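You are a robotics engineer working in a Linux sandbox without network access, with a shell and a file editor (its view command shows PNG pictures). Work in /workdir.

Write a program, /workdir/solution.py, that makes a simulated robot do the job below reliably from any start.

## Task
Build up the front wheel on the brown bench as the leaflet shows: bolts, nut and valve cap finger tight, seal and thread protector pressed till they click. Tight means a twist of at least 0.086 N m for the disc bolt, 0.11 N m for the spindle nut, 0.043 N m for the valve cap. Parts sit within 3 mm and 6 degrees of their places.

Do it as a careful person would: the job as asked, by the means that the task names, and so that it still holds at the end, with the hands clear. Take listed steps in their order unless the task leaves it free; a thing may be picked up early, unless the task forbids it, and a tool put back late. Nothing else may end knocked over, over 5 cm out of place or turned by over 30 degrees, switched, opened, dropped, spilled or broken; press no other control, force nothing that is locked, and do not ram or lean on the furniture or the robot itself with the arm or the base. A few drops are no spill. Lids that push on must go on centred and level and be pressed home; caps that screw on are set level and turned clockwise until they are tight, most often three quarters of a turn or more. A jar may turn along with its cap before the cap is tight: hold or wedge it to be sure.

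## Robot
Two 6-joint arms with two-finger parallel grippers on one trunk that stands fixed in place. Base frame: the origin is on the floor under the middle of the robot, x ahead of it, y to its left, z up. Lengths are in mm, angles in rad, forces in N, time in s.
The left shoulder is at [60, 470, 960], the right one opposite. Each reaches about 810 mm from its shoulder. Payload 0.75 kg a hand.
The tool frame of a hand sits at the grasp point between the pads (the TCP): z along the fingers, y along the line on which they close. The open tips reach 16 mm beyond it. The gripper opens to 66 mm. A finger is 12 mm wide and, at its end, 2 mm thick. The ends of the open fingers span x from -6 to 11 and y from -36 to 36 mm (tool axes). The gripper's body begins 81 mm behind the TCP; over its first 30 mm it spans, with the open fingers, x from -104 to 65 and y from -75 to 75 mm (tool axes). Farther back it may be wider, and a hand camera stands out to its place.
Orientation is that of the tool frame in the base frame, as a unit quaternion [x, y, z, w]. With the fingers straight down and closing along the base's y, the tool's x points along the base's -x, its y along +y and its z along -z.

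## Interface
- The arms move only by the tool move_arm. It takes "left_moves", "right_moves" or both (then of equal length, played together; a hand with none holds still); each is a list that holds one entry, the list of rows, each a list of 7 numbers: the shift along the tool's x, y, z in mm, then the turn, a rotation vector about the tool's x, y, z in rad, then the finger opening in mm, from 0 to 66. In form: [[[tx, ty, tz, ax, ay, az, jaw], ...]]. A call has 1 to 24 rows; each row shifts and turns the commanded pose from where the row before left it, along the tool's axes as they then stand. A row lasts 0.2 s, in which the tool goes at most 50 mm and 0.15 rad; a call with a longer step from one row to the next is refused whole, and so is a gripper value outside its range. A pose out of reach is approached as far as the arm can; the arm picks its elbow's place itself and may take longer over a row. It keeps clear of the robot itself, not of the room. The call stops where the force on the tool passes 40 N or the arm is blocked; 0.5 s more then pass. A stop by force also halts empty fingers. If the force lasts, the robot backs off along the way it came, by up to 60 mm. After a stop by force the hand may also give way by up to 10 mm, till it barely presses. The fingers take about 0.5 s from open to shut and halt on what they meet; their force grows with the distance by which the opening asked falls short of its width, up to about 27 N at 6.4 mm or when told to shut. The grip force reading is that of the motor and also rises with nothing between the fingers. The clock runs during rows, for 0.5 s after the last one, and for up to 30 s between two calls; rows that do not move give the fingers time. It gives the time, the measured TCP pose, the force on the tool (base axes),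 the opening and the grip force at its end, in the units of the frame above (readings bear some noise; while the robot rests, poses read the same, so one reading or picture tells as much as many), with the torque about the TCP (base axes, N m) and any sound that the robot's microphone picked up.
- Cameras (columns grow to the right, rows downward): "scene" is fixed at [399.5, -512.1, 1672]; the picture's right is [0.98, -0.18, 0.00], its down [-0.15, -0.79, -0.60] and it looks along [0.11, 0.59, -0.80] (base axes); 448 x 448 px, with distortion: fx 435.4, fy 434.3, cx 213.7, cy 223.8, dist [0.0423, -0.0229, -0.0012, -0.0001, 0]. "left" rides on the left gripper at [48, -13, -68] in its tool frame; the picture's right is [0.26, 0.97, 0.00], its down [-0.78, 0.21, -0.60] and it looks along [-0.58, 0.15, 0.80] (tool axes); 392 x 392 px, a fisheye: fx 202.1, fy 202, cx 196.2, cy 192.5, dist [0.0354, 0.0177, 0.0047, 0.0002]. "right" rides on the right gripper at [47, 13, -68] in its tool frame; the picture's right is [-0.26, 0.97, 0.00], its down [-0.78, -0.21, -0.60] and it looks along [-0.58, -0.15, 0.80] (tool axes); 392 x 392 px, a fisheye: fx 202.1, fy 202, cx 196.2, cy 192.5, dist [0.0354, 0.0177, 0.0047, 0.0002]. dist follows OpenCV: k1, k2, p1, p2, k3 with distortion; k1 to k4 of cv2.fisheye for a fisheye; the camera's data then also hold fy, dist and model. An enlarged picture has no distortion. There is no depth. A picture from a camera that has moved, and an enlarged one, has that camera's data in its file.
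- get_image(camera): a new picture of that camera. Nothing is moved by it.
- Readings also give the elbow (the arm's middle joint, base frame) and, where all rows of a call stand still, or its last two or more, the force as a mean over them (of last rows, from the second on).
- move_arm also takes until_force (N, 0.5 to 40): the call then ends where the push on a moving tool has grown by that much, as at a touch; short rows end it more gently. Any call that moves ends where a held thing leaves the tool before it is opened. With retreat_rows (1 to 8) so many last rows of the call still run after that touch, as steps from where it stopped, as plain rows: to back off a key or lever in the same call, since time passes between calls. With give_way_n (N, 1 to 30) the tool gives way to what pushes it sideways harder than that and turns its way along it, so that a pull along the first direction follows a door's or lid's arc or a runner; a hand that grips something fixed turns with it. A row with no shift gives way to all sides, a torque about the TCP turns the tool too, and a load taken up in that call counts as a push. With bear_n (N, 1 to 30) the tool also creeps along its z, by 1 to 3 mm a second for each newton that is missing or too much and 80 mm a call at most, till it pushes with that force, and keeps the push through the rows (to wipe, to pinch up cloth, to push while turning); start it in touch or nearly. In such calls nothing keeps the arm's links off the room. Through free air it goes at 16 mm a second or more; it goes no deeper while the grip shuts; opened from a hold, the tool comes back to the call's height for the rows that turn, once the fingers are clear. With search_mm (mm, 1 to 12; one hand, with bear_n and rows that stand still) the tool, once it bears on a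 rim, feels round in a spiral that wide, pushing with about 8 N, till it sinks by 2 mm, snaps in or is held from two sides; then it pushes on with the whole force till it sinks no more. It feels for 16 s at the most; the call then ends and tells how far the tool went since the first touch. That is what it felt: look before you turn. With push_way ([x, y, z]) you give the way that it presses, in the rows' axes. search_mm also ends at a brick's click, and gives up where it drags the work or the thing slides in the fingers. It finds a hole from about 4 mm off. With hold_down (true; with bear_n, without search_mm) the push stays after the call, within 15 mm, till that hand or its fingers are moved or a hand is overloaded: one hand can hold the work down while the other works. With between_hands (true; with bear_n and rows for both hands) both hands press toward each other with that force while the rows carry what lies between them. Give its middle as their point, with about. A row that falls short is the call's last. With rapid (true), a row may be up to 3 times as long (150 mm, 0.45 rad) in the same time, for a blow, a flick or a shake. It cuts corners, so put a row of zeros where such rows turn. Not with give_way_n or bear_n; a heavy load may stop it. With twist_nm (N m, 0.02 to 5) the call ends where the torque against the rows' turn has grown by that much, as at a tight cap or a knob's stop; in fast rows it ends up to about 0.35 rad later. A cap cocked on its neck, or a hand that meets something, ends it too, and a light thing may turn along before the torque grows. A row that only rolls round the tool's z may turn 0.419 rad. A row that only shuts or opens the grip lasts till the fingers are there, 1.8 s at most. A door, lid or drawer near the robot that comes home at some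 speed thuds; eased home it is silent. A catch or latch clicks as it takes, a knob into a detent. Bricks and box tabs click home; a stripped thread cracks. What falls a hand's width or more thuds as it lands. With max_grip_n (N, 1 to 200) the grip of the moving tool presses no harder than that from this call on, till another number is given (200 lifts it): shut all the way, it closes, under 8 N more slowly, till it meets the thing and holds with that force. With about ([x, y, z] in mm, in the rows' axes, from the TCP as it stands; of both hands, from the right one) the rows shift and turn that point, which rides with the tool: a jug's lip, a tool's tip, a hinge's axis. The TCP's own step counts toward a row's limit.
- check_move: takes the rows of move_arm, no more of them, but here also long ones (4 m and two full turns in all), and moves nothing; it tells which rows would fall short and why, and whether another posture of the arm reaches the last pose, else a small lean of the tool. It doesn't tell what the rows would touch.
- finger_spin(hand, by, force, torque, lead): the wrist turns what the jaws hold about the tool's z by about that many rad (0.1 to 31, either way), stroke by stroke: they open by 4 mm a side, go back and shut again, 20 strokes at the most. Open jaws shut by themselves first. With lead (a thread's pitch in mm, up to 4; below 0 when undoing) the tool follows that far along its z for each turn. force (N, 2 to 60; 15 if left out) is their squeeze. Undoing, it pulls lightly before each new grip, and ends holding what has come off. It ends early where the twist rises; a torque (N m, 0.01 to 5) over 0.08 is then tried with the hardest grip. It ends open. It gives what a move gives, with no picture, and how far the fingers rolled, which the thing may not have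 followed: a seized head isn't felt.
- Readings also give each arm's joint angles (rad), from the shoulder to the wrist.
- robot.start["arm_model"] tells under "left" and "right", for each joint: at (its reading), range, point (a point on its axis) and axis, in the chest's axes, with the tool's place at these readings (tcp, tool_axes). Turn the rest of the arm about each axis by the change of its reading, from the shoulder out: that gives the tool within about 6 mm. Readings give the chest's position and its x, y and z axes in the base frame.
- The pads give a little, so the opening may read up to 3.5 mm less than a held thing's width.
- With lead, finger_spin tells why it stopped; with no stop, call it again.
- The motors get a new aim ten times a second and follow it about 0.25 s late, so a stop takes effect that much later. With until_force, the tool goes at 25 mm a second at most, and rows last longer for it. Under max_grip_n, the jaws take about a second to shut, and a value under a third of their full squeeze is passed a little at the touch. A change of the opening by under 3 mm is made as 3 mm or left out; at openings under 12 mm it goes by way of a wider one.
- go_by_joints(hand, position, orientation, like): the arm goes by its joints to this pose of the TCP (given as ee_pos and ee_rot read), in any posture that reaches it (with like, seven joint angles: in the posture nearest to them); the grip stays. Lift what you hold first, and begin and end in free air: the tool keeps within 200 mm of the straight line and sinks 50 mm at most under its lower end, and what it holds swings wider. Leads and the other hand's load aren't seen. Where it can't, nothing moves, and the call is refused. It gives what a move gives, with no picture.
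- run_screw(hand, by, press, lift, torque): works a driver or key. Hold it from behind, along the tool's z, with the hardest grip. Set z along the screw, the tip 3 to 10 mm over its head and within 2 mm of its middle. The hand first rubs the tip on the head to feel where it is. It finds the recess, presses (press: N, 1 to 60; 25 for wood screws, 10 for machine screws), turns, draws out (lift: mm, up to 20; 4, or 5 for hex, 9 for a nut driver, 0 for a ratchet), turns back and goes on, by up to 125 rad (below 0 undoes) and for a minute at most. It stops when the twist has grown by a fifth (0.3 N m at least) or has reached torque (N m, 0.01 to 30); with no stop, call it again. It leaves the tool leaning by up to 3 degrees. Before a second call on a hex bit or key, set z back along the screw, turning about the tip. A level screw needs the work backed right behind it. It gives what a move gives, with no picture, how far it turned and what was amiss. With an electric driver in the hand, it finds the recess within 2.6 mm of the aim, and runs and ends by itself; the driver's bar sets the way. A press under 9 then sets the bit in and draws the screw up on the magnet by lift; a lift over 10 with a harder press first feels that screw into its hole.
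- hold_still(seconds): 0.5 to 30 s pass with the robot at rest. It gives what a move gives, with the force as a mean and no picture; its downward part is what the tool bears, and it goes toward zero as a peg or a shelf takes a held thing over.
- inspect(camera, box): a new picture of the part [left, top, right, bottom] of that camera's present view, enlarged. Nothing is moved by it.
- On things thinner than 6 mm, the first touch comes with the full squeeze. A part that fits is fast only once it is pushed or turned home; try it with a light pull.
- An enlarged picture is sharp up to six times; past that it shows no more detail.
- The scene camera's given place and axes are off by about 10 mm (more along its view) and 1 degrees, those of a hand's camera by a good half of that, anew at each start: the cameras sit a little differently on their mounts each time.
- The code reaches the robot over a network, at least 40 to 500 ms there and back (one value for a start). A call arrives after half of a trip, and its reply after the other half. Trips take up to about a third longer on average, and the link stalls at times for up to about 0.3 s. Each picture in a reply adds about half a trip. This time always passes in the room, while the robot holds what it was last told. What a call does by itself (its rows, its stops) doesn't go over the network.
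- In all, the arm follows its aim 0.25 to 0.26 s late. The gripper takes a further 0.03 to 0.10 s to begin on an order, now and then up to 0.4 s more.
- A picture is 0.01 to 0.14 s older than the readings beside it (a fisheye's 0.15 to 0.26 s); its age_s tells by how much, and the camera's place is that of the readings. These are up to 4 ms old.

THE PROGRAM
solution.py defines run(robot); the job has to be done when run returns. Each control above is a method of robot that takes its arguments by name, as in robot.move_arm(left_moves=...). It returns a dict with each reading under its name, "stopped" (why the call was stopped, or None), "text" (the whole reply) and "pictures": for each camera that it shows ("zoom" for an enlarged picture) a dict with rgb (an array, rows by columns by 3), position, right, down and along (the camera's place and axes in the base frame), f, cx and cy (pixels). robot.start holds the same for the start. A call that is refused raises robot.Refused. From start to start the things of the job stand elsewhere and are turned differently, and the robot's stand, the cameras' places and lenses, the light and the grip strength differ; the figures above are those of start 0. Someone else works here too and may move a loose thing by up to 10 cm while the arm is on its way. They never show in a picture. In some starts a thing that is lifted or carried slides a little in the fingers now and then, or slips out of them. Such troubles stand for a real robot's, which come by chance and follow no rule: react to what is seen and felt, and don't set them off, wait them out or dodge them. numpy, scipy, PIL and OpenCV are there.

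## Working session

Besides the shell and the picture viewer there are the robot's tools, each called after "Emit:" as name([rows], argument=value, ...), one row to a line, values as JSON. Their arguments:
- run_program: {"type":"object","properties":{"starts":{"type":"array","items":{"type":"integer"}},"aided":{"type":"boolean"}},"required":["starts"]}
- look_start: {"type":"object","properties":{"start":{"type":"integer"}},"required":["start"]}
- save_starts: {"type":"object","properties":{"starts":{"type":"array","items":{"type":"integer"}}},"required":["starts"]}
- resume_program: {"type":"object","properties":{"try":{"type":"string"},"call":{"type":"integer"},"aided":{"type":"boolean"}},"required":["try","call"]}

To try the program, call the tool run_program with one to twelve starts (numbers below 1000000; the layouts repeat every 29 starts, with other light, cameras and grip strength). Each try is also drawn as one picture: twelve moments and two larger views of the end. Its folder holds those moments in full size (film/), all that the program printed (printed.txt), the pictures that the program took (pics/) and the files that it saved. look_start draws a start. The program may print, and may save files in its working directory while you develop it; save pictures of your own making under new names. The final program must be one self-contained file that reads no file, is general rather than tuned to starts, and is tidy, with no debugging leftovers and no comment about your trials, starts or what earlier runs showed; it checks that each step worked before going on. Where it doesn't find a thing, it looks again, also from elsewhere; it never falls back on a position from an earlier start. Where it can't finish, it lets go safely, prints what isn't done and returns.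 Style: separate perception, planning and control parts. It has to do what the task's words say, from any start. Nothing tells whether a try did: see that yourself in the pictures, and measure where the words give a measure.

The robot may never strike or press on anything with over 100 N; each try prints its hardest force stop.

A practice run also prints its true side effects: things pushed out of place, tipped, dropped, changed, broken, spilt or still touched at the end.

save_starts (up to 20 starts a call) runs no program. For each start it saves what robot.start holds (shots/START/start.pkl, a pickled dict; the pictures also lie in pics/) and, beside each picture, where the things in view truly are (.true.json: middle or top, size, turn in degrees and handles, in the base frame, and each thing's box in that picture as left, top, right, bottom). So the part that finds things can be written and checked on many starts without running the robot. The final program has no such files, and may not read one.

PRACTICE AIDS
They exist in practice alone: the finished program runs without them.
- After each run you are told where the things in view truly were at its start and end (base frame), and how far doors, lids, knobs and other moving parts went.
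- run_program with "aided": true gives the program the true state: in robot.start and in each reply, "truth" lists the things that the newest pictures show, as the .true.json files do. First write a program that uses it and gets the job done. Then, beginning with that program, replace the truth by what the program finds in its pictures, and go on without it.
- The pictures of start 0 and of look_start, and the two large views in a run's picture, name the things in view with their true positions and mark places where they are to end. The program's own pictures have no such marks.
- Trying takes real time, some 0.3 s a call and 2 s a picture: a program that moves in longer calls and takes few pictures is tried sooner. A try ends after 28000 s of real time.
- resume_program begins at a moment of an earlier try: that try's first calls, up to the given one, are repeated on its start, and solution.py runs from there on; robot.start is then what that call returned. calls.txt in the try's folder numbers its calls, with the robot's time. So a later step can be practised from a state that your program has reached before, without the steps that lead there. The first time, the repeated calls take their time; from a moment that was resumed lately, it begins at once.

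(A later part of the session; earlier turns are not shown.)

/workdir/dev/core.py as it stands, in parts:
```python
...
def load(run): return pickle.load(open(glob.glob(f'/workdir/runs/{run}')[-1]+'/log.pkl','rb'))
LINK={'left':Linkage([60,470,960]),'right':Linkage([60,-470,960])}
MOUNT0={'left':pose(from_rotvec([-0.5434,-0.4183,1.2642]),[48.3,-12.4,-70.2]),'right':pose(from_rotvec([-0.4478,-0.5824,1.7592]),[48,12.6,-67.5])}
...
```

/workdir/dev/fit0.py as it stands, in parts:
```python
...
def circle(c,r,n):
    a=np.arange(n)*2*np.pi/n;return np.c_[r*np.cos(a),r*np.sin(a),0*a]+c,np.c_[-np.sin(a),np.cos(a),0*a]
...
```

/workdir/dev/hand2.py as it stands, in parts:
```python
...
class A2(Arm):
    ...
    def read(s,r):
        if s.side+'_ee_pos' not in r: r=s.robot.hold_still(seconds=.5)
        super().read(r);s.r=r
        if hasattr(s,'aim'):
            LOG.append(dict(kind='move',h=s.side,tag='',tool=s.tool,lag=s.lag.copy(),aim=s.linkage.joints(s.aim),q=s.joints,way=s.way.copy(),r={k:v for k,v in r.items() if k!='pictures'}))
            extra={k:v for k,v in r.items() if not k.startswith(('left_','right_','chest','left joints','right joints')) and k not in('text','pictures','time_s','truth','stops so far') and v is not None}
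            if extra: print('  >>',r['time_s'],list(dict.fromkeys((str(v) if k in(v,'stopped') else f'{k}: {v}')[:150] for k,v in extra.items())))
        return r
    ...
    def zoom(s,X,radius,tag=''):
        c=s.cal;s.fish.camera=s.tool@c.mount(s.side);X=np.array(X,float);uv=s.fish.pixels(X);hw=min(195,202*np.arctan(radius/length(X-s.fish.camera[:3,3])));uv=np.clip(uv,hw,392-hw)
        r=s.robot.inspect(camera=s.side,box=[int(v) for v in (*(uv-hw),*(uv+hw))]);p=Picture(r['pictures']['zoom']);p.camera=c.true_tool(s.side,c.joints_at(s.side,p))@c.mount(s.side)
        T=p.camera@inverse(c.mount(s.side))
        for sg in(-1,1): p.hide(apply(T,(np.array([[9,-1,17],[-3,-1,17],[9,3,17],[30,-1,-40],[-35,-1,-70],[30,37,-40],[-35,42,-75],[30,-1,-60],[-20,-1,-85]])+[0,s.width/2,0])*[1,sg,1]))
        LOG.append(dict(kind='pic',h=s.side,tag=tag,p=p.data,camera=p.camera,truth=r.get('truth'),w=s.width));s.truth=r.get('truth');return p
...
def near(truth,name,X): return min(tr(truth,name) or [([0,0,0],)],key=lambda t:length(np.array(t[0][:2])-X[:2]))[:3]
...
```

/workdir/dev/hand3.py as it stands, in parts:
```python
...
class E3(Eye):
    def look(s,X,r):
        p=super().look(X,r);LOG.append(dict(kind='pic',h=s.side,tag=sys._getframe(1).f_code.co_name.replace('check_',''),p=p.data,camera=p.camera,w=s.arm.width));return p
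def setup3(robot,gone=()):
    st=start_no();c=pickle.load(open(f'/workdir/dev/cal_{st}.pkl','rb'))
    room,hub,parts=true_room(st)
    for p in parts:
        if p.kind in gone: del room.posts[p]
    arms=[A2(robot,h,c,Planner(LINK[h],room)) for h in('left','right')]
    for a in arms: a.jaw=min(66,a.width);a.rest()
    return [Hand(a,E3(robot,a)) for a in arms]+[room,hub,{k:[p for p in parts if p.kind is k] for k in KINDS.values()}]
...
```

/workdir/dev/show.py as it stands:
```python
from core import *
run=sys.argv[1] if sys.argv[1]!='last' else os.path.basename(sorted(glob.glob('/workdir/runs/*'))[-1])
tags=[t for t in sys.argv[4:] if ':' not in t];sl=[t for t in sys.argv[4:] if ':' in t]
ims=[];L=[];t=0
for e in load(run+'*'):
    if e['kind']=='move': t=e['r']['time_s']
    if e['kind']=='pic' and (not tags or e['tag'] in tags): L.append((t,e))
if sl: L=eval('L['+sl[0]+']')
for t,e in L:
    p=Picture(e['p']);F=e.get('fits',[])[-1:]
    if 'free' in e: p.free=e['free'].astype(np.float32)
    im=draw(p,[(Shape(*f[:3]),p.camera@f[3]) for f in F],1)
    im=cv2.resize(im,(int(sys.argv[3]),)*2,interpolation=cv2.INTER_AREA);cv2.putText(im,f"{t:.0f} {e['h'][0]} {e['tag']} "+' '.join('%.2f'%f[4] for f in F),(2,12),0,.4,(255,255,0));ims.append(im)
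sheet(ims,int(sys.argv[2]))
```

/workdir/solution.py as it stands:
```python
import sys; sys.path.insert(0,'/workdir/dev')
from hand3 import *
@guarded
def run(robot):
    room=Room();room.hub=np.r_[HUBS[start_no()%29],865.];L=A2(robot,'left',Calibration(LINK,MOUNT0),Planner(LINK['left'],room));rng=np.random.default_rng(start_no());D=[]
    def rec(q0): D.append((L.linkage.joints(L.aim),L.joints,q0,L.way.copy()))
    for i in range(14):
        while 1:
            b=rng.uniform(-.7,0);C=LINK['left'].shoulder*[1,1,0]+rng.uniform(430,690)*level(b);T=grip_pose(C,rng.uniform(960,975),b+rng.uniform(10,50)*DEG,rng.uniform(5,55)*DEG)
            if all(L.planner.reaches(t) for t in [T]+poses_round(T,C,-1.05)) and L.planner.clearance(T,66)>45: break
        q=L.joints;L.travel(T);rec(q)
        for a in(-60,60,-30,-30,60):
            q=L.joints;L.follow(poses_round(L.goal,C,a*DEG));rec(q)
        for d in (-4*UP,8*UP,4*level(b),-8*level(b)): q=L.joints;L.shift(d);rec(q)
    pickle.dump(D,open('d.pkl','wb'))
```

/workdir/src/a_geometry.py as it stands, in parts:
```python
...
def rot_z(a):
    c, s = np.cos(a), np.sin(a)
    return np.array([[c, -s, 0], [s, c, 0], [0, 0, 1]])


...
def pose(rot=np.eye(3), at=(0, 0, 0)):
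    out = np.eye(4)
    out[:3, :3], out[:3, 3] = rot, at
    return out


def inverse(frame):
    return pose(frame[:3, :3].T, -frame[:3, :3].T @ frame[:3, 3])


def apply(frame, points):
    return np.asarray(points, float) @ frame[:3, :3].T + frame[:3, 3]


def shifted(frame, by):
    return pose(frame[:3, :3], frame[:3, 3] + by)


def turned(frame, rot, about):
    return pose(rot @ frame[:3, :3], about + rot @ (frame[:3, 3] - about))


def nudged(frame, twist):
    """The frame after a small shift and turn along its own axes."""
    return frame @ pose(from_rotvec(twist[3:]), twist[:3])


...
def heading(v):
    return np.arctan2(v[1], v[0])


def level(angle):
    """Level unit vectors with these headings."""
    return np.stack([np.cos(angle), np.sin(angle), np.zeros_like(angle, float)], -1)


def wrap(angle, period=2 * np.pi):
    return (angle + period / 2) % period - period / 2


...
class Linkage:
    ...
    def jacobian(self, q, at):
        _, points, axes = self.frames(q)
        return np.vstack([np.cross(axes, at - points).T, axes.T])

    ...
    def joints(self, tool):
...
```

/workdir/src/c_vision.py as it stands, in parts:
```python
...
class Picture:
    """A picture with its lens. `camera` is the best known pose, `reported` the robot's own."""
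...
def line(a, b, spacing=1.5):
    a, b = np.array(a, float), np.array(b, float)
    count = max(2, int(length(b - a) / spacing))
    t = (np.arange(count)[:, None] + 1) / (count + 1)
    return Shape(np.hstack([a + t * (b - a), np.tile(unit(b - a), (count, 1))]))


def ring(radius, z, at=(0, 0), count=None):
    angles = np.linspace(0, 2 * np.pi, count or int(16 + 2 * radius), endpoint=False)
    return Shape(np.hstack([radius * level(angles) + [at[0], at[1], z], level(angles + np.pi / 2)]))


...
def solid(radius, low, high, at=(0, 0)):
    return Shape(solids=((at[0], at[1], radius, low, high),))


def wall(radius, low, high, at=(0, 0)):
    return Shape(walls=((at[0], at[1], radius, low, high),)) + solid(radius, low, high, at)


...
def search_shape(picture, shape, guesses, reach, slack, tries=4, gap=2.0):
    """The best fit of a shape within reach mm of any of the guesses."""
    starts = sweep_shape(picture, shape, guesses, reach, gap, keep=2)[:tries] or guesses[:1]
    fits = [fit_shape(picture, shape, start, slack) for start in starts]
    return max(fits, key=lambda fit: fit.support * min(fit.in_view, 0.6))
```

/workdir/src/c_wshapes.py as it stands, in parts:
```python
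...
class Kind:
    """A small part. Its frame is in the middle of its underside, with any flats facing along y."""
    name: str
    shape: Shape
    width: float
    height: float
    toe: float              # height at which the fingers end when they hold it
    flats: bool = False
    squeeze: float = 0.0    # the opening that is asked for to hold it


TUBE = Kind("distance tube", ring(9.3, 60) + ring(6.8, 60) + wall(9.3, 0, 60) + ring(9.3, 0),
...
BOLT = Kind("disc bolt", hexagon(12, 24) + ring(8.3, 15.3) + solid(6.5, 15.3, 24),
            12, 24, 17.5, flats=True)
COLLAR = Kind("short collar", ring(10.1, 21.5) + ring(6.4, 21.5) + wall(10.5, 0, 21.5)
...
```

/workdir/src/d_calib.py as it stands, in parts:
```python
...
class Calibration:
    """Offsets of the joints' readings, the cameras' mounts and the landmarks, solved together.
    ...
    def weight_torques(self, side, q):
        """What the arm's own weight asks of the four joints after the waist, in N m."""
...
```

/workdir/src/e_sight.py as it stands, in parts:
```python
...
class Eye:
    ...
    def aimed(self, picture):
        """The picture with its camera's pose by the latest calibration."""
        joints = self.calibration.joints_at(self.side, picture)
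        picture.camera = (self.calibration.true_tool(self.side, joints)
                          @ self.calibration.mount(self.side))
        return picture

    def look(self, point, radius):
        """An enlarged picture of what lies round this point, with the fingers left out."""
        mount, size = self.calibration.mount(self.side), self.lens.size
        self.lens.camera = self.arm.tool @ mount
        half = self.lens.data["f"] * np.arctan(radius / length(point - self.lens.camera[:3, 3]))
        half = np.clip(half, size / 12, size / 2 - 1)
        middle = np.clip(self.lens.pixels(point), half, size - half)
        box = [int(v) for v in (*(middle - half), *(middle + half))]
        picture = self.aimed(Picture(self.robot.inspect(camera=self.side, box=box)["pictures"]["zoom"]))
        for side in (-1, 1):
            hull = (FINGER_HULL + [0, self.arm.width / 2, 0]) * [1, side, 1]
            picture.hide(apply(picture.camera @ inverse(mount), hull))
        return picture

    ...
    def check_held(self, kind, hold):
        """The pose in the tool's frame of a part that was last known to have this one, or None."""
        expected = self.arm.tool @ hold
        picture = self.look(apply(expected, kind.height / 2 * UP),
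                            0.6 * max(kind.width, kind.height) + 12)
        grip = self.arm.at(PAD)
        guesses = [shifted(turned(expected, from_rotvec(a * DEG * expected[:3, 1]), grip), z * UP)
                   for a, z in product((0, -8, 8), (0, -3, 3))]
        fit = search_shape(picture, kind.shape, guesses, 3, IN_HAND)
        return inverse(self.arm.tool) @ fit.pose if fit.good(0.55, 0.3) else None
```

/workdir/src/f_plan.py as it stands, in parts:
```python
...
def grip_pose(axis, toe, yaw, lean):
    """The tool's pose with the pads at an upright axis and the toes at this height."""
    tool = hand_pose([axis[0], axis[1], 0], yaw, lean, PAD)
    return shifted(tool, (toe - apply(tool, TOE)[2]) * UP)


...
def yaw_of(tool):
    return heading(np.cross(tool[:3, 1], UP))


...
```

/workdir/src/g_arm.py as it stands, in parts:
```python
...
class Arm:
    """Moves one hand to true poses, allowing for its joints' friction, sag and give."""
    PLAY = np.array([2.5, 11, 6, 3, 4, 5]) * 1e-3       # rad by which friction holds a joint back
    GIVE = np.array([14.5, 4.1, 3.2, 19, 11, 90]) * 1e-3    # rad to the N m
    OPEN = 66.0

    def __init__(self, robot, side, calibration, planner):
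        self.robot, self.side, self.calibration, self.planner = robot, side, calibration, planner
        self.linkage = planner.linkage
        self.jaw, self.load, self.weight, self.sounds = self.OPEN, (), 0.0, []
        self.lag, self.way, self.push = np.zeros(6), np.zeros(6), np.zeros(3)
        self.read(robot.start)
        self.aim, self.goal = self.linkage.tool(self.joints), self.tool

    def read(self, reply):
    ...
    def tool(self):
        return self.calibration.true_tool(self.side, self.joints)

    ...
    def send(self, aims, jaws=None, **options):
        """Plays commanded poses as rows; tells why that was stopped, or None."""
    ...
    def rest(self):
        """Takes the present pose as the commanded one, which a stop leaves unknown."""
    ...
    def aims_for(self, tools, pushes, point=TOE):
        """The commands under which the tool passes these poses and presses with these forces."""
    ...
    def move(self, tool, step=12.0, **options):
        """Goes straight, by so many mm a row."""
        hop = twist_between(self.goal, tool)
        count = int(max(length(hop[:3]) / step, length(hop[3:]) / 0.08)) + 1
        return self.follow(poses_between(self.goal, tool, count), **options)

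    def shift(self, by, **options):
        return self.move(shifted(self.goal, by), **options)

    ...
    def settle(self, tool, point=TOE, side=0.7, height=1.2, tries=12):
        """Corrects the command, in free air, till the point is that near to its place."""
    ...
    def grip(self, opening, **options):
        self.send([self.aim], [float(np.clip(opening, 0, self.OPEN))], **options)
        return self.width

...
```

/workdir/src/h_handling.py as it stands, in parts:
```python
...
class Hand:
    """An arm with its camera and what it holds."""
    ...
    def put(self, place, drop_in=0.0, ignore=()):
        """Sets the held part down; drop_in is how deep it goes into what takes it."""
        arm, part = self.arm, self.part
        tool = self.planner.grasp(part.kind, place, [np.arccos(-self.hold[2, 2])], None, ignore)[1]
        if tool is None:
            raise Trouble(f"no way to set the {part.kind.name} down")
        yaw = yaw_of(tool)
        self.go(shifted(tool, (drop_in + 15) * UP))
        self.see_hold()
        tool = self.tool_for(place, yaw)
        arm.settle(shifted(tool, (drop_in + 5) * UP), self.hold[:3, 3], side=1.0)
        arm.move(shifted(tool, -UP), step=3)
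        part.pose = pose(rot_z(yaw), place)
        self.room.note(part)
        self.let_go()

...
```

Emit:
run_program(starts=[0,8])

```text
start 0: the program ran to its end; ended at 266 s after 140 calls; force stops 0; side effects: none; picture: runs/031_start0/film.png
truly, at the start (base frame, mm): long distance tube middle [605.0, -216.0, 770.0], turned 5.0 degrees; ball bearing middle [557.0, -161.0, 746.0], turned -123.0 degrees; brake disc middle [609.0, 601.0, 758.0], turned -96.0 degrees; short collar middle [415.0, -240.0, 751.0], turned -30.0 degrees; spindle washer middle [407.0, -109.0, 755.0], turned -89.0 degrees; dust seal middle [467.0, -157.0, 744.0], turned 0.0 degrees; disc bolt middle [477.0, -286.0, 758.0], turned -83.0 degrees; disc bolt middle [516.0, -282.0, 758.0], turned -83.0 degrees; disc bolt middle [556.0, -277.0, 758.0], turned -83.0 degrees; disc bolt middle [596.0, -273.0, 758.0], turned -83.0 degrees; spindle nut middle [413.0, -48.0, 745.0], turned -99.0 degrees; thread protector middle [409.0, 464.0, 748.0], turned -111.0 degrees; valve cap middle [412.0, -11.0, 748.0], turned -55.0 degrees; washer peg middle [407.0, -109.0, 749.0], turned -89.0 degrees; bolt block middle [536.0, -280.0, 750.0], turned -83.0 degrees; red lead middle [479.0, -450.0, 743.0]
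truly, at the end (base frame, mm): long distance tube middle [605.0, -216.0, 770.0], turned 5.0 degrees; ball bearing middle [557.0, -161.0, 746.0], turned -123.0 degrees; brake disc middle [609.0, 601.0, 758.0], turned -96.0 degrees; short collar middle [415.0, -240.0, 751.0], turned -30.0 degrees; spindle washer middle [407.0, -109.0, 755.0], turned -89.0 degrees; dust seal middle [467.0, -157.0, 744.0], turned 0.0 degrees; disc bolt middle [477.0, -286.0, 758.0], turned -83.0 degrees; disc bolt middle [516.0, -282.0, 758.0], turned -83.0 degrees; disc bolt middle [556.0, -277.0, 758.0], turned -83.0 degrees; disc bolt middle [596.0, -273.0, 758.0], turned -83.0 degrees; spindle nut middle [413.0, -48.0, 745.0], turned -99.0 degrees; thread protector middle [409.0, 464.0, 748.0], turned -111.0 degrees; valve cap middle [412.0, -11.0, 748.0], turned -55.0 degrees; bench wheel middle [705.0, 180.0, 826.0], turned -90.0 degrees; disc rest middle [609.0, 601.0, 748.0], turned -6.0 degrees; washer peg middle [407.0, -109.0, 749.0], turned -89.0 degrees

start 8: the program ran to its end; ended at 257 s after 140 calls; force stops 0; side effects: none; picture: runs/031_start8/film.png
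truly, at the start (base frame, mm): long distance tube middle [300.0, -269.0, 770.0], turned 74.0 degrees; ball bearing middle [439.0, -153.0, 746.0], turned 160.0 degrees; brake disc middle [373.0, 676.0, 758.0], turned -84.0 degrees; short collar middle [355.0, -80.0, 751.0], turned 10.0 degrees; spindle washer middle [302.0, -63.0, 755.0], turned -100.0 degrees; dust seal middle [308.0, -161.0, 744.0], turned -71.0 degrees; disc bolt middle [287.0, -224.0, 758.0], turned -89.0 degrees; disc bolt middle [327.0, -224.0, 758.0], turned -89.0 degrees; disc bolt middle [367.0, -223.0, 758.0], turned -89.0 degrees; disc bolt middle [407.0, -222.0, 758.0], turned -89.0 degrees; spindle nut middle [360.0, -39.0, 745.0], turned -104.0 degrees; thread protector middle [256.0, 509.0, 748.0], turned -107.0 degrees; valve cap middle [245.0, 95.0, 748.0], turned -94.0 degrees; washer peg middle [302.0, -63.0, 749.0], turned -100.0 degrees; bench wheel middle [555.0, 230.0, 826.0], turned -90.0 degrees; bolt block middle [347.0, -223.0, 750.0], turned -89.0 degrees
truly, at the end (base frame, mm): long distance tube middle [300.0, -269.0, 770.0], turned 74.0 degrees; ball bearing middle [439.0, -153.0, 746.0], turned 160.0 degrees; brake disc middle [373.0, 676.0, 758.0], turned -84.0 degrees; short collar middle [355.0, -80.0, 751.0], turned 10.0 degrees; spindle washer middle [302.0, -63.0, 755.0], turned -100.0 degrees; dust seal middle [308.0, -161.0, 744.0], turned -71.0 degrees; disc bolt middle [287.0, -224.0, 758.0], turned -89.0 degrees; disc bolt middle [327.0, -224.0, 758.0], turned -89.0 degrees; disc bolt middle [367.0, -223.0, 758.0], turned -89.0 degrees; disc bolt middle [407.0, -222.0, 758.0], turned -89.0 degrees; spindle nut middle [360.0, -39.0, 745.0], turned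 -104.0 degrees; thread protector middle [256.0, 509.0, 748.0], turned -107.0 degrees; valve cap middle [245.0, 95.0, 748.0], turned -94.0 degrees; bench wheel middle [555.0, 230.0, 826.0], turned -90.0 degrees; washer peg middle [302.0, -63.0, 749.0], turned -100.0 degrees; leaflet middle [794.0, 230.0, 1033.0], turned -90.0 degrees
```

```bash
cd /workdir/dev && cat > lag1.py <<'E'
from core import *
c=Calibration(LINK,MOUNT0)
for f in sorted(glob.glob('/workdir/runs/*/d.pkl')):
    D=np.array(pickle.load(open(f,'rb')));aim,q,q0,way=D.transpose(1,0,2);e=(aim-q)*1e3
    tau=np.array([np.r_[0,c.weight_torques('left',x),0] for x in q]);res=[]
    print(f,len(D))
    for j in range(6):
        A=np.c_[np.ones(len(D)),tau[:,j],way[:,j],(abs(tau[:,j])-abs(tau[:,j]).mean())*way[:,j]];k=np.linalg.lstsq(A,e[:,j],rcond=None)[0];r=e[:,j]-A@k;res.append(r)
        print(j,k,'tau',tau[:,j].mean().round(1),tau[:,j].std().round(1),'res',r.std().round(1),'by kind',(r*way[:,j]).reshape(-1,10).mean(0).round(1))
    res=np.array(res).T/1e3;X=np.array([rot_z(-a[0])@LINK['left'].jacobian(a,apply(LINK['left'].tool(a),TOE))[:3]@r for a,r in zip(q,res)]);print(X.std(0))
E
python3 lag1.py
```

```text
/workdir/runs/031_start0/d.pkl 140
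0 [-5.47  0.    2.2   0.  ] tau 0.0 0.0 res 2.5 by kind [-2.1  0.2  1.5 -0.   0.4  0.7 -0.1  0.  -1.   0.4]
1 [ 0.92 -1.31 12.26  0.92] tau 8.0 1.3 res 5.9 by kind [ 3.8 -3.1 -0.   1.5 -2.3 -0.3  0.4 -0.7 -2.7  3.3]
2 [ 42.84 -11.23   8.47  -6.7 ] tau 4.5 0.1 res 6.4 by kind [ 2.2  0.3  0.1  0.5  1.6  0.  -5.4 -0.7  2.8 -1.5]
3 [21.12  5.75  2.24 -7.1 ] tau -0.1 0.3 res 9.2 by kind [ 0.9  2.5  1.7 -4.4  2.6  0.6  0.6 -1.7 -2.  -0.8]
4 [11.22 -3.02  3.16 15.89] tau 0.3 0.1 res 7.8 by kind [ 2.1 -4.4  3.3 -3.9 -2.9  2.9 -2.5  1.   2.6  1.8]
5 [-10.2   0.    0.4   0. ] tau 0.0 0.0 res 9.5 by kind [ 0.4 -0.2  0.9 -5.4 -0.6 -0.5 -0.1  0.6  5.4 -0.6]
[1.32 1.4  3.37]
/workdir/runs/031_start8/d.pkl 140
0 [-3.67  0.    1.59  0.  ] tau 0.0 0.0 res 2.1 by kind [-1.6 -0.5  1.2 -0.2  0.5  0.5 -0.2 -0.1 -0.8  1.1]
1 [ 4.54 -1.93 11.98  0.09] tau 7.9 1.0 res 5.6 by kind [ 1.5 -1.4 -0.6  2.5 -1.8 -0.4  0.1  0.3 -4.2  4. ]
2 [  8.6   -2.97   8.34 -10.05] tau 4.5 0.1 res 6.8 by kind [ 1.3  1.3 -1.2 -1.6  0.8 -0.1 -2.6  1.1  2.4 -1.4]
3 [16.05 24.98  4.64  5.08] tau -0.1 0.2 res 5.9 by kind [ 1.8 -0.3  1.4 -0.8  2.4 -0.  -0.7 -0.6 -2.  -1.2]
4 [ 3.86  9.48  5.68 -5.57] tau 0.3 0.1 res 6.5 by kind [ 3.4 -1.9  1.2 -4.2 -1.8  1.6 -1.2  1.4  0.5  1.2]
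5 [-1.83  0.    1.59  0.  ] tau 0.0 0.0 res 8.6 by kind [ 2.2 -7.5  0.1 -0.2 -5.8 -1.   1.5  4.7  6.4 -0.4]
[1.39 1.13 3.09]
```

```bash
cd /workdir/dev && cat > lag2.py <<'E'
from core import *
im=np.full((900,1400,3),255,np.uint8)
for k,f in enumerate(sorted(glob.glob('/workdir/runs/*/d.pkl'))[-2:]):
    D=np.array(pickle.load(open(f,'rb')));aim,q,q0,way=D.transpose(1,0,2);e=(aim-q)*1e3
    for j in range(6):
        y0=75+150*j;cv2.line(im,(0,y0),(1400,y0),(180,180,180))
        for i in range(len(D)):
            x=int(700*k+i*690/len(D))
            if i%10==0: cv2.line(im,(x,y0-70),(x,y0+70),(225,225,225))
            cv2.circle(im,(x,int(y0-e[i,j]*1.8)),2,(255,0,0) if way[i,j]>.5 else (0,0,255) if way[i,j]<-.5 else (0,150,0),-1)
Image.fromarray(im).save('/tmp/m.png')
E
python3 lag2.py
```

```text
(no output)
```

View /tmp/m.png

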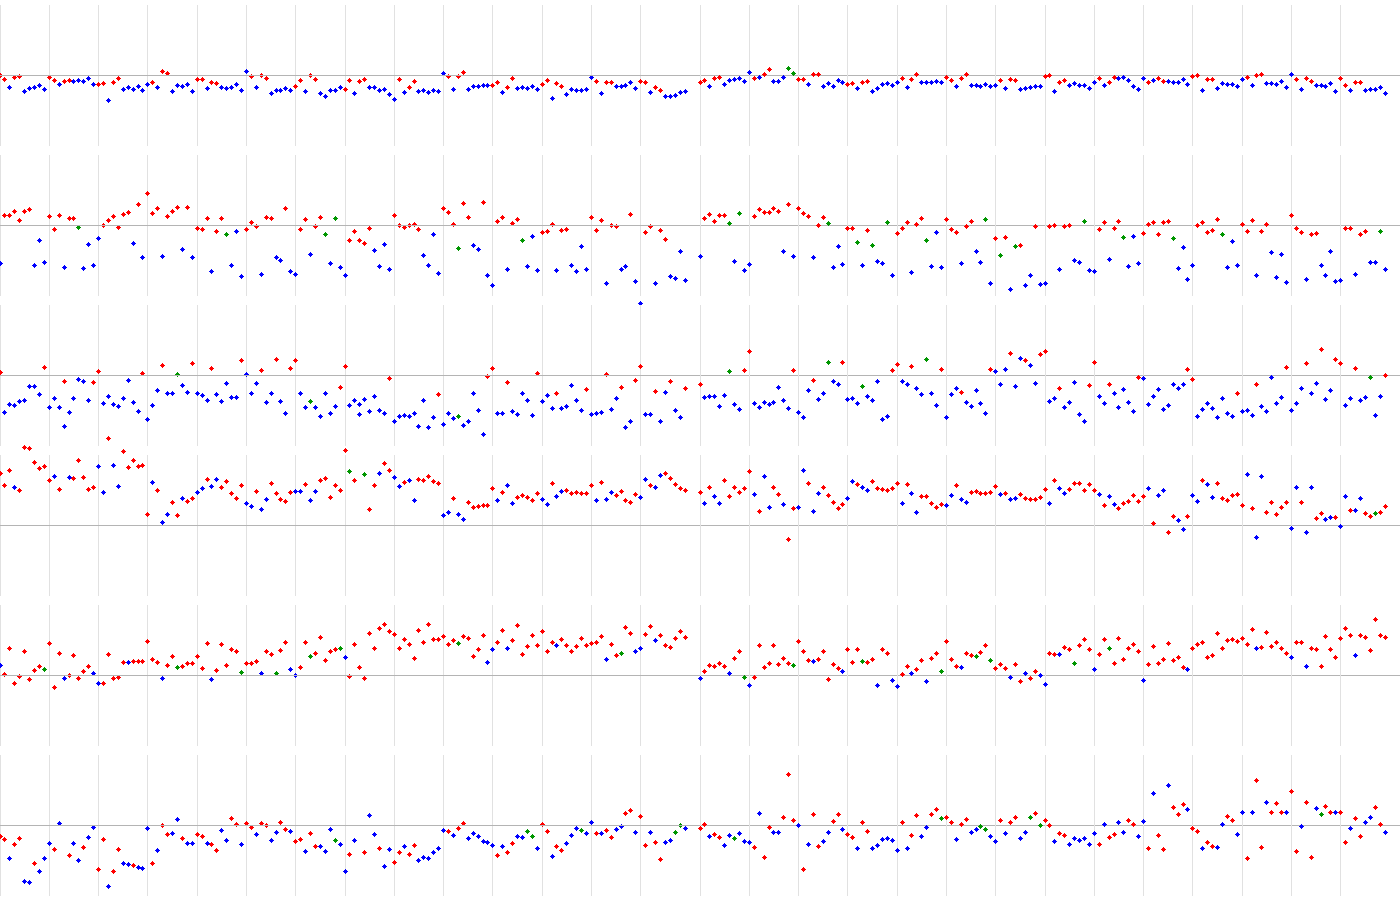

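```bash
cd /workdir/dev && cat > lag3.py <<'E'
from core import *
from scipy.optimize import least_squares
c=Calibration(LINK,MOUNT0);K=LINK['left']
for f in sorted(glob.glob('/workdir/runs/*/d.pkl'))[-2:]:
  DD=np.array(pickle.load(open(f,'rb')))
  for D in (DD,DD[:40],DD[50:90],DD[100:]):
    aim,q,q0,way=D.transpose(1,0,2);A=[K.tool(a) for a in aim];tau=np.array([np.r_[0,c.weight_torques('left',x),0] for x in q]);O=pose(at=[580,260,970])
    def res(p):
        X=nudged(O,p[:6]*[1,1,1,.001,.001,.001])@inverse(O);e=(np.array([K.joints(X@a) for a in A])-q)*1e3
        return e-p[6:12]*way-p[12:18]*tau
    p=least_squares(lambda p:np.r_[res(p).ravel(),p*.01],np.zeros(18)).x;r=res(p)
    X=np.array([rot_z(-a[0])@K.jacobian(a,apply(K.tool(a),TOE))[:3]@x/1e3 for a,x in zip(q,r)])
    print(p[:6].round(1),p[6:12].round(1),p[13:17].round(1),r.std(0).round(1),X.std(0))
E
python3 lag3.py
```

```text
[ -1.4  -0.1   5.3 -19.   -6.2   0.4] [ 2.8 12.8  8.   2.3  5.5  3.2] [-3.   0.5 -8.7 -0.7] [2.4 5.4 5.8 5.4 6.8 6.2] [1.14 1.08 2.89]
[  0.6  -0.9   7.8 -19.8  -8.6   0.9] [ 2.5 12.   7.6  2.   4.3  1.7] [-2.2 -1.8 -5.8 -3.3] [2.1 4.3 4.8 5.6 4.9 6.3] [0.98 0.7  2.12]
[  3.4  -1.7  12.3 -24.5 -24.1  -0.8] [ 2.7 12.   8.9  1.3  6.9  3.1] [ -2.7  -3.7 -20.5  -5.6] [2.3 4.8 5.4 5.  4.3 5.5] [0.89 1.08 2.61]
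[  0.    0.1   5.3 -19.6 -10.2   0.5] [ 2.2 13.2  7.8  1.5  3.1  2.5] [ -3.1  -0.2 -11.9  12.4] [2.  5.3 4.9 3.3 4.1 4.1] [0.87 0.84 2.56]
[  2.3  -1.7   5.  -19.4  -9.8   2.9] [ 1.6 12.4  8.4  3.7  5.4  3.7] [-1.7 -2.5 -0.8 -1.7] [2.  5.5 5.7 5.6 5.8 6.4] [1.09 1.   2.85]
[  0.7  -1.5   7.4 -20.  -10.6   1.5] [ 1.4 12.7  8.9  2.6  5.1  4.3] [-2.3 -1.5 -8.1 -3.9] [1.9 4.1 5.4 6.2 4.6 5.9] [1.06 0.96 2.23]
[  2.8  -2.1   5.4 -20.3 -10.5   3. ] [ 1.9 12.2  7.4  1.6  3.8  4.1] [ -1.8  -3.  -13.4   2.1] [1.5 5.3 5.6 2.8 4.1 2.6] [0.93 0.68 2.19]
[  2.4  -1.1  -1.9 -15.8  -3.3   4.7] [ 1.7 11.8  9.   3.9  4.3  3.5] [-0.9 -1.4 -0.8 -7.4] [1.8 5.1 4.9 3.9 4.6 5. ] [1.01 1.05 2.86]
```

```bash
cd /workdir && python3 - <<'E'
s=open('src/g_arm.py').read()
s=s.replace("PLAY = np.array([2.5, 11, 6, 3, 4, 5]) * 1e-3       #","PLAY = np.array([2.2, 11.5, 7.5, 2.5, 4.5, 3]) * 1e-3    #")
s=s.replace("self.lag, self.way, self.push = np.zeros(6), np.zeros(6), np.zeros(3)\n        self.read(robot.start)\n        self.aim, self.goal = self.linkage.tool(self.joints), self.tool\n","self.lag = np.array([0, -14, -6, 0, -1, 0]) * 1e-3\n        self.read(robot.start)\n        self.rest()\n")
open('src/g_arm.py','w').write(s)
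s=open('dev/hand3.py').read()
s=s.replace("a.jaw=min(66,a.width);a.rest()","a.jaw=min(66,a.width)")
open('dev/hand3.py','w').write(s)
E
cp dev/exp030.py solution.py
```

```text
(no output)
```

Emit:
resume_program(try="028_start8", call=418, aided=true)

```text
start 8: the program ran to its end; ended at 579 s after 1 calls; force stops 0; side effects: none; picture: runs/032_start8/film.png
truly, at the start (base frame, mm): long distance tube middle [300.0, -269.0, 770.0], turned 74.0 degrees; ball bearing middle [439.0, -153.0, 746.0], turned 160.0 degrees; brake disc middle [373.0, 676.0, 758.0], turned -84.0 degrees; short collar middle [355.0, -80.0, 751.0], turned 10.0 degrees; spindle washer middle [302.0, -63.0, 755.0], turned -100.0 degrees; dust seal middle [308.0, -161.0, 744.0], turned -71.0 degrees; disc bolt middle [287.0, -224.0, 758.0], turned -89.0 degrees; disc bolt middle [327.0, -224.0, 758.0], turned -89.0 degrees; disc bolt middle [367.0, -223.0, 758.0], turned -89.0 degrees; disc bolt middle [407.0, -222.0, 758.0], turned -89.0 degrees; spindle nut middle [360.0, -39.0, 745.0], turned -104.0 degrees; thread protector middle [256.0, 509.0, 748.0], turned -107.0 degrees; valve cap middle [245.0, 95.0, 748.0], turned -94.0 degrees; washer peg middle [302.0, -63.0, 749.0], turned -100.0 degrees; bench wheel middle [555.0, 230.0, 826.0], turned -90.0 degrees; bolt block middle [347.0, -223.0, 750.0], turned -89.0 degrees
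truly, at the end (base frame, mm): ball bearing middle [555.0, 230.0, 856.0], turned -78.0 degrees; brake disc middle [555.0, 230.0, 867.0], turned -180.0 degrees; short collar middle [355.0, -80.0, 751.0], turned 10.0 degrees; spindle washer middle [302.0, -63.0, 755.0], turned -100.0 degrees; dust seal middle [555.0, 230.0, 866.0], turned -56.0 degrees; disc bolt middle [287.0, -224.0, 758.0], turned -89.0 degrees; disc bolt middle [327.0, -224.0, 758.0], turned -89.0 degrees; disc bolt middle [367.0, -223.0, 758.0], turned -89.0 degrees; disc bolt middle [407.0, -222.0, 758.0], turned -89.0 degrees; spindle nut middle [360.0, -39.0, 745.0], turned -104.0 degrees; thread protector middle [256.0, 509.0, 748.0], turned -107.0 degrees; valve cap middle [245.0, 95.0, 748.0], turned -94.0 degrees; bench wheel middle [555.0, 230.0, 826.0], turned -90.0 degrees; bolt block middle [347.0, -223.0, 750.0], turned -89.0 degrees; red plug middle [426.0, -378.0, 746.0], turned -90.0 degrees; red lead middle [329.0, -400.0, 743.0]
y_joints(hand=self.side, position=self.aim[:3, 3].tolist(),
    ~~~~~~~~~^^^^^^^^^^^^^^^^^^^^^^^^^^^^^^^^^^^^^^^^^^^^^^^^^^^^^^^^^^^^^^^^^^^^^^^^^^^
                                      orientation=quaternion.tolist()))
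                                      ^^^^^^^^^^^^^^^^^^^^^^^^^^^^^^^^^
  File "/workdir/dev/hand2.py", line 10, in read
    LOG.append(dict(kind='move',h=s.side,tag='',tool=s.tool,lag=s.lag.copy(),aim=s.linkage.joints(s.aim),q=s.joints,way=s.way.copy(),r={k:v for k,v in r.items() if k!='pictures'}))
                                                                                                                        ^^^^^
AttributeError: 'A2' object has no attribute 'way'
```

```bash
cd /workdir/dev && python3 show.py last 6 220 4:
```

```text
Traceback (most recent call last):
  File "/workdir/dev/show.py", line 14, in <module>
    sheet(ims,int(sys.argv[2]))
    ~~~~~^^^^^^^^^^^^^^^^^^^^^^
  File "/workdir/dev/core.py", line 9, in sheet
    ims=list(ims)+[ims[0]*0]*(-len(ims)%cols)
                   ~~~^^^
IndexError: list index out of range
```

View /tmp/m.png

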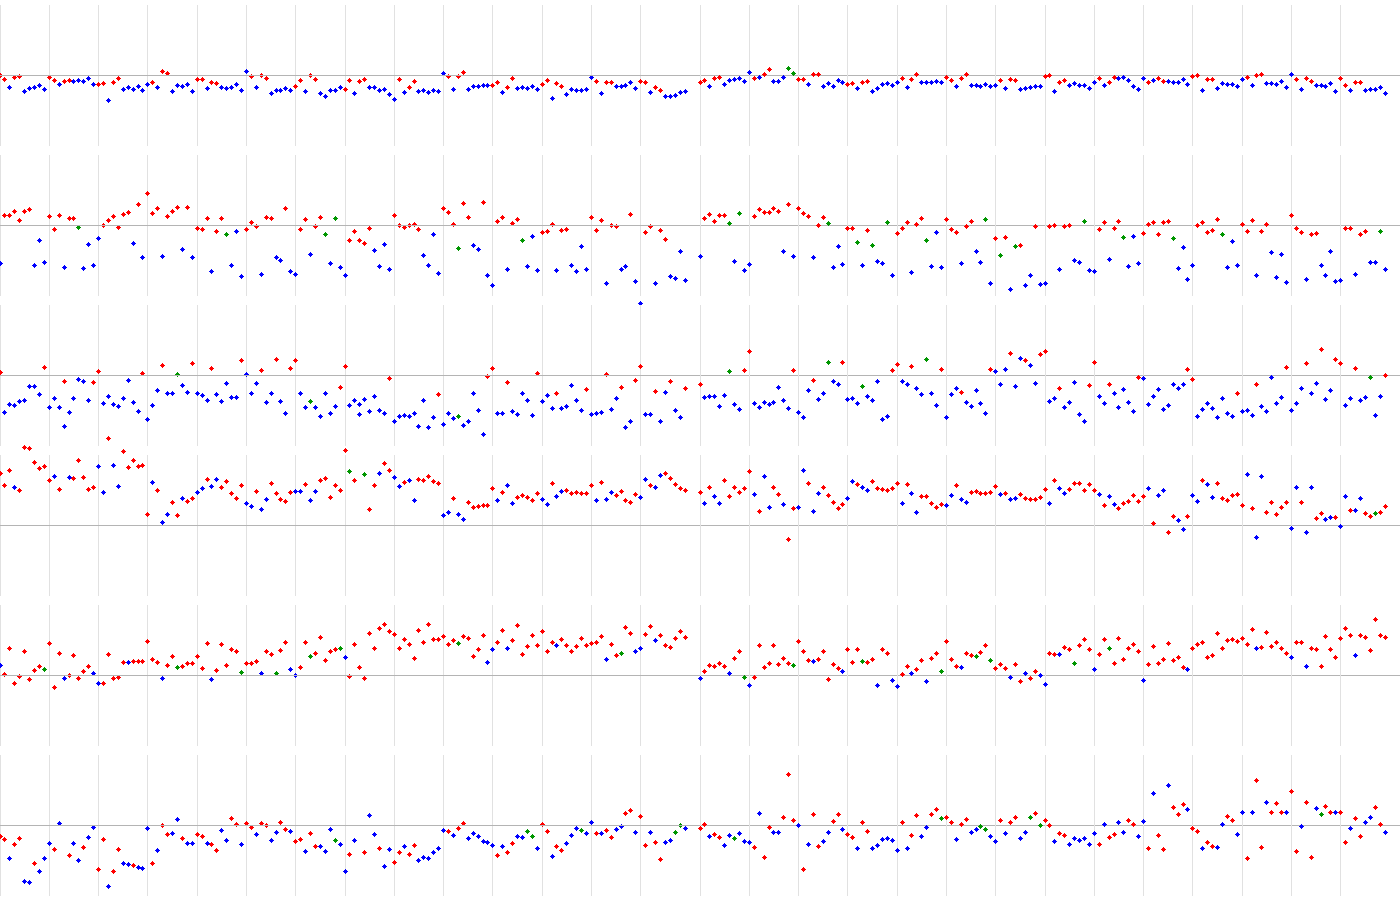

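```bash
cd /workdir && sed -i "s/if hasattr(s,'aim'):/if hasattr(s,'way'):/" dev/hand2.py && python3 - <<'E'
s=open('src/e_sight.py').read()
s=s.replace('''    def look(self, point, radius):
        """An enlarged picture of what lies round this point, with the fingers left out."""''','''    def look(self, point, radius, beyond_fingers=True):
        """An enlarged picture of what lies round this point."""''')
s=s.replace('''        picture = self.aimed(Picture(self.robot.inspect(camera=self.side, box=box)["pictures"]["zoom"]))
        for side in (-1, 1):''','''        reply = self.robot.inspect(camera=self.side, box=box)
        picture = self.aimed(Picture(reply["pictures"]["zoom"]))
        for side in (-1, 1) * beyond_fingers:''')
s=s.replace("kind.height) + 12)","kind.height) + 12, beyond_fingers=False)").replace("picture, kind.shape, guesses, 3","picture, kind.shape + kind.underside, guesses, 3")
open('src/e_sight.py','w').write(s)
s=open('src/c_wshapes.py').read()
s=s.replace("to hold it\n","to hold it\n    underside: Shape = field(default_factory=Shape)     # what shows only once it is lifted\n")
s=s.replace("17.5, flats=True)","17.5, flats=True,\n            underside=wall(4, 1, 14) + ring(8.3, 14) + solid(8.3, 14, 15.3))")
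open('src/c_wshapes.py','w').write(s)
s=open('dev/hand3.py').read()
s=s.replace("look(s,X,r)","look(s,X,r,**k)").replace("super().look(X,r)","super().look(X,r,**k)")
open('dev/hand3.py','w').write(s)
E
```

```text
(no output)
```

Emit:
resume_program(try="028_start8", call=418, aided=true)

```text
start 8: the program ran to its end; ended at 662 s after 66 calls; force stops 0; side effects: none; picture: runs/033_start8/film.png
truly, at the start (base frame, mm): long distance tube middle [300.0, -269.0, 770.0], turned 74.0 degrees; ball bearing middle [439.0, -153.0, 746.0], turned 160.0 degrees; brake disc middle [373.0, 676.0, 758.0], turned -84.0 degrees; short collar middle [355.0, -80.0, 751.0], turned 10.0 degrees; spindle washer middle [302.0, -63.0, 755.0], turned -100.0 degrees; dust seal middle [308.0, -161.0, 744.0], turned -71.0 degrees; disc bolt middle [287.0, -224.0, 758.0], turned -89.0 degrees; disc bolt middle [327.0, -224.0, 758.0], turned -89.0 degrees; disc bolt middle [367.0, -223.0, 758.0], turned -89.0 degrees; disc bolt middle [407.0, -222.0, 758.0], turned -89.0 degrees; spindle nut middle [360.0, -39.0, 745.0], turned -104.0 degrees; thread protector middle [256.0, 509.0, 748.0], turned -107.0 degrees; valve cap middle [245.0, 95.0, 748.0], turned -94.0 degrees; washer peg middle [302.0, -63.0, 749.0], turned -100.0 degrees; bench wheel middle [555.0, 230.0, 826.0], turned -90.0 degrees; bolt block middle [347.0, -223.0, 750.0], turned -89.0 degrees
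truly, at the end (base frame, mm): brake disc middle [555.0, 230.0, 867.0], turned -180.0 degrees; short collar middle [354.0, -145.0, 751.0], turned -5.0 degrees; spindle washer middle [302.0, -63.0, 755.0], turned -100.0 degrees; dust seal middle [555.0, 230.0, 866.0], turned -56.0 degrees; disc bolt middle [286.0, -224.0, 758.0], turned -90.0 degrees; disc bolt middle [326.0, -224.0, 758.0], turned -90.0 degrees; disc bolt middle [366.0, -224.0, 758.0], turned -90.0 degrees; disc bolt middle [357.0, -100.0, 749.0], turned 45.0 degrees; spindle nut middle [360.0, -39.0, 745.0], turned -104.0 degrees; thread protector middle [256.0, 509.0, 748.0], turned -107.0 degrees; valve cap middle [245.0, 95.0, 748.0], turned -94.0 degrees; washer peg middle [302.0, -63.0, 749.0], turned -100.0 degrees; bolt block middle [346.0, -224.0, 750.0], turned -90.0 degrees; green lead middle [329.0, -499.0, 743.0]; green plug middle [426.0, -522.0, 746.0], turned -90.0 degrees; green plug middle [426.0, -476.0, 746.0], turned -90.0 degrees
[ 355. -145.  740.]
[355.91 -79.89 739.99]
[ 1.54 -1.   -0.91  0.01  0.03  0.01]
Traceback (most recent call last):
  File "/workdir/dev/hand3.py", line 23, in run
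    try: f(robot)
         ~^^^^^^^
  File "solution.py", line 10, in run
    del room.posts[col];HL.take(bolt,[lean]);h=HL.hold
                        ~~~~~~~^^^^^^^^^^^^^
  File "/workdir/src/h_handling.py", line 54, in take
    self.check_grip()
    ~~~~~~~~~~~~~~~^^
  File "/workdir/src/h_handling.py", line 59, in check_grip
    raise Trouble(f"the {kind.name} isn't in the fingers")
core.Trouble: the disc bolt isn't in the fingers
```

```bash
cd /workdir && sed -i "s/        part.pose = pose(rot_z(yaw), place)/        part.pose, part.landmark = pose(rot_z(yaw), place), None/" src/h_handling.py
```

```text
(no output)
```

Emit:
resume_program(try="028_start8", call=418, aided=true)

```text
start 8: the program ran to its end; ended at 720 s after 112 calls; force stops 0; side effects: fw bolt3 is still touched; picture: runs/034_start8/film.png
truly, at the start (base frame, mm): long distance tube middle [300.0, -269.0, 770.0], turned 74.0 degrees; ball bearing middle [439.0, -153.0, 746.0], turned 160.0 degrees; brake disc middle [373.0, 676.0, 758.0], turned -84.0 degrees; short collar middle [355.0, -80.0, 751.0], turned 10.0 degrees; spindle washer middle [302.0, -63.0, 755.0], turned -100.0 degrees; dust seal middle [308.0, -161.0, 744.0], turned -71.0 degrees; disc bolt middle [287.0, -224.0, 758.0], turned -89.0 degrees; disc bolt middle [327.0, -224.0, 758.0], turned -89.0 degrees; disc bolt middle [367.0, -223.0, 758.0], turned -89.0 degrees; disc bolt middle [407.0, -222.0, 758.0], turned -89.0 degrees; spindle nut middle [360.0, -39.0, 745.0], turned -104.0 degrees; thread protector middle [256.0, 509.0, 748.0], turned -107.0 degrees; valve cap middle [245.0, 95.0, 748.0], turned -94.0 degrees; washer peg middle [302.0, -63.0, 749.0], turned -100.0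 degrees; bench wheel middle [555.0, 230.0, 826.0], turned -90.0 degrees; bolt block middle [347.0, -223.0, 750.0], turned -89.0 degrees
truly, at the end (base frame, mm): ball bearing middle [555.0, 230.0, 856.0], turned -78.0 degrees; brake disc middle [555.0, 230.0, 867.0], turned -180.0 degrees; short collar middle [353.0, -143.0, 751.0], turned -14.0 degrees; spindle washer middle [302.0, -63.0, 755.0], turned -100.0 degrees; dust seal middle [555.0, 230.0, 866.0], turned -56.0 degrees; disc bolt middle [286.0, -224.0, 758.0], turned -90.0 degrees; disc bolt middle [326.0, -224.0, 758.0], turned -90.0 degrees; disc bolt middle [366.0, -224.0, 758.0], turned -90.0 degrees; disc bolt middle [527.0, 202.0, 873.0], turned 178.0 degrees; spindle nut middle [360.0, -39.0, 745.0], turned -104.0 degrees; thread protector middle [256.0, 509.0, 748.0], turned -107.0 degrees; valve cap middle [245.0, 95.0, 748.0], turned -94.0 degrees; bench wheel middle [555.0, 230.0, 826.0], turned -90.0 degrees; green lead middle [329.0, -499.0, 743.0]; green plug middle [426.0, -522.0, 746.0], turned -90.0 degrees; green plug middle [426.0, -476.0, 746.0], turned -90.0 degrees
[ 355. -145.  740.]
[ 354.84 -143.77  740.  ]
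[ 0.14 -0.77 -2.69 -0.01  0.02 -0.01]
[-0.2  -0.15  0.22 -0.01  0.02  0.01]
True
in [-0.64  0.34  2.16] [-2.8  1.9  3.5] [0.14 0.01 0.02] 10.9 -0.8 ([525.0, 202.0, 880.0], 0.0, 1)
in [-0.58 -0.66  0.34] [ 0.7 -0.6  3.9] [0.12 0.23 0.17] 10.9 -0.9 ([525.0, 201.0, 878.0], 0.0, 1)
in [-0.41 -0.26 -2.16] [ 1.2 -1.   4.1] [0.13 0.16 0.18] 10.9 -0.9 ([526.0, 202.0, 876.0], 0.0, 2)
in [ 0.21 -0.11 -4.34] [ 0.2 -1.7  9.2] [0.15 0.28 0.16] 10.9 -0.9 ([527.0, 202.0, 874.0], -1.0, 0)
turned [-0.13  0.26 -4.48] [-8.2  1.9  4.4] [ 0.11 -0.31  0.04] 10.9 -61.4 ([527.0, 202.0, 874.0], -62.0, 0)
([527.0, 202.0, 874.0], -62.0, 0)
turned [-0.5   0.61 -3.86] [-9.9  3.5  4.2] [ 0.15 -0.25  0.1 ] 10.9 -61.2 ([527.0, 202.0, 873.0], -122.0, 0)
([527.0, 202.0, 873.0], -122.0, 0)
turned [-0.11  0.08 -4.07] [-7.3  2.   3.9] [ 0.11 -0.3   0.12] 10.9 -61.2 ([527.0, 202.0, 873.0], 178.0, 0)
([527.0, 202.0, 873.0], 178.0, 0)
```

```bash
cd /workdir
tail -2 runs/034_start8/calls.txt; cat > solution.py <<'E'
import sys; sys.path.insert(0,'/workdir/dev')
from hand3 import *
@guarded
def run(robot):
    HL,HR,room,hub,parts=setup3(robot,[TUBE,BEARING,SEAL]);room.posts['hub'].append((*hub[:2],110,869));L=HL.arm
    C=hub+[-28,-28,0];yaw=-30*DEG;lean=50*DEG;z=861.4;f,s=level(yaw),level(yaw+np.pi/2)
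    L.grip(22);L.shift(20*UP);L.move(grip_pose(C,z+35,yaw,lean))
    def see(z):
        p=L.zoom(C+12*UP,20,'see');F=search_shape(p,BOLT.shape,[pose(rot_z(a*DEG),[*C[:2],z+d]) for a in range(0,60,8) for d in(0,-1,-2)],1,[.5,.5,2,.005,.005,.1])
        print(round(F.support,2),F.pose[:3,3]-[*C[:2],0],round(heading(F.pose[:3,0])/DEG%60,1),near(L.truth,'disc bolt',C),L.at()-[*C[:2],z]);return F.pose[2,3],heading(F.pose[:3,0])
    for i in range(12):
        T=grip_pose(C,z+18.5,yaw,lean);L.jaw=19;L.settle(T,PAD,1.2,1,5);z,a=see(z);N=3 if i<6 else 5
        path=[(-2,-N)]*2+[(x,-N) for x in np.linspace(-2,14,6)[1:]]+[(14,-N),(14,N),(14,N)]+[(x,N) for x in np.linspace(14,-2,6)[1:]]+[(-2,N),(0,0)]
        L.send(L.aims_for([shifted(T,x*f) for x,n in path],[n*s for x,n in path]))
    for i in range(3):
        z,a=see(z);y=wrap(a,60*DEG);T=grip_pose(C,z+17.5,y,lean);L.settle(T,PAD,1,1,5);L.grip(0)
        for k in range(1,5):
            L.move(turned(T,rot_z(-k*6*DEG),C));print(k,round((yaw_of(L.tool)-y)/DEG,1),L.width,L.torque[2],L.force,end=';')
        L.grip(19);print()
    see(z)
E
```

```text
529 718.5 s inspect
530 719.8 s move_arm
```

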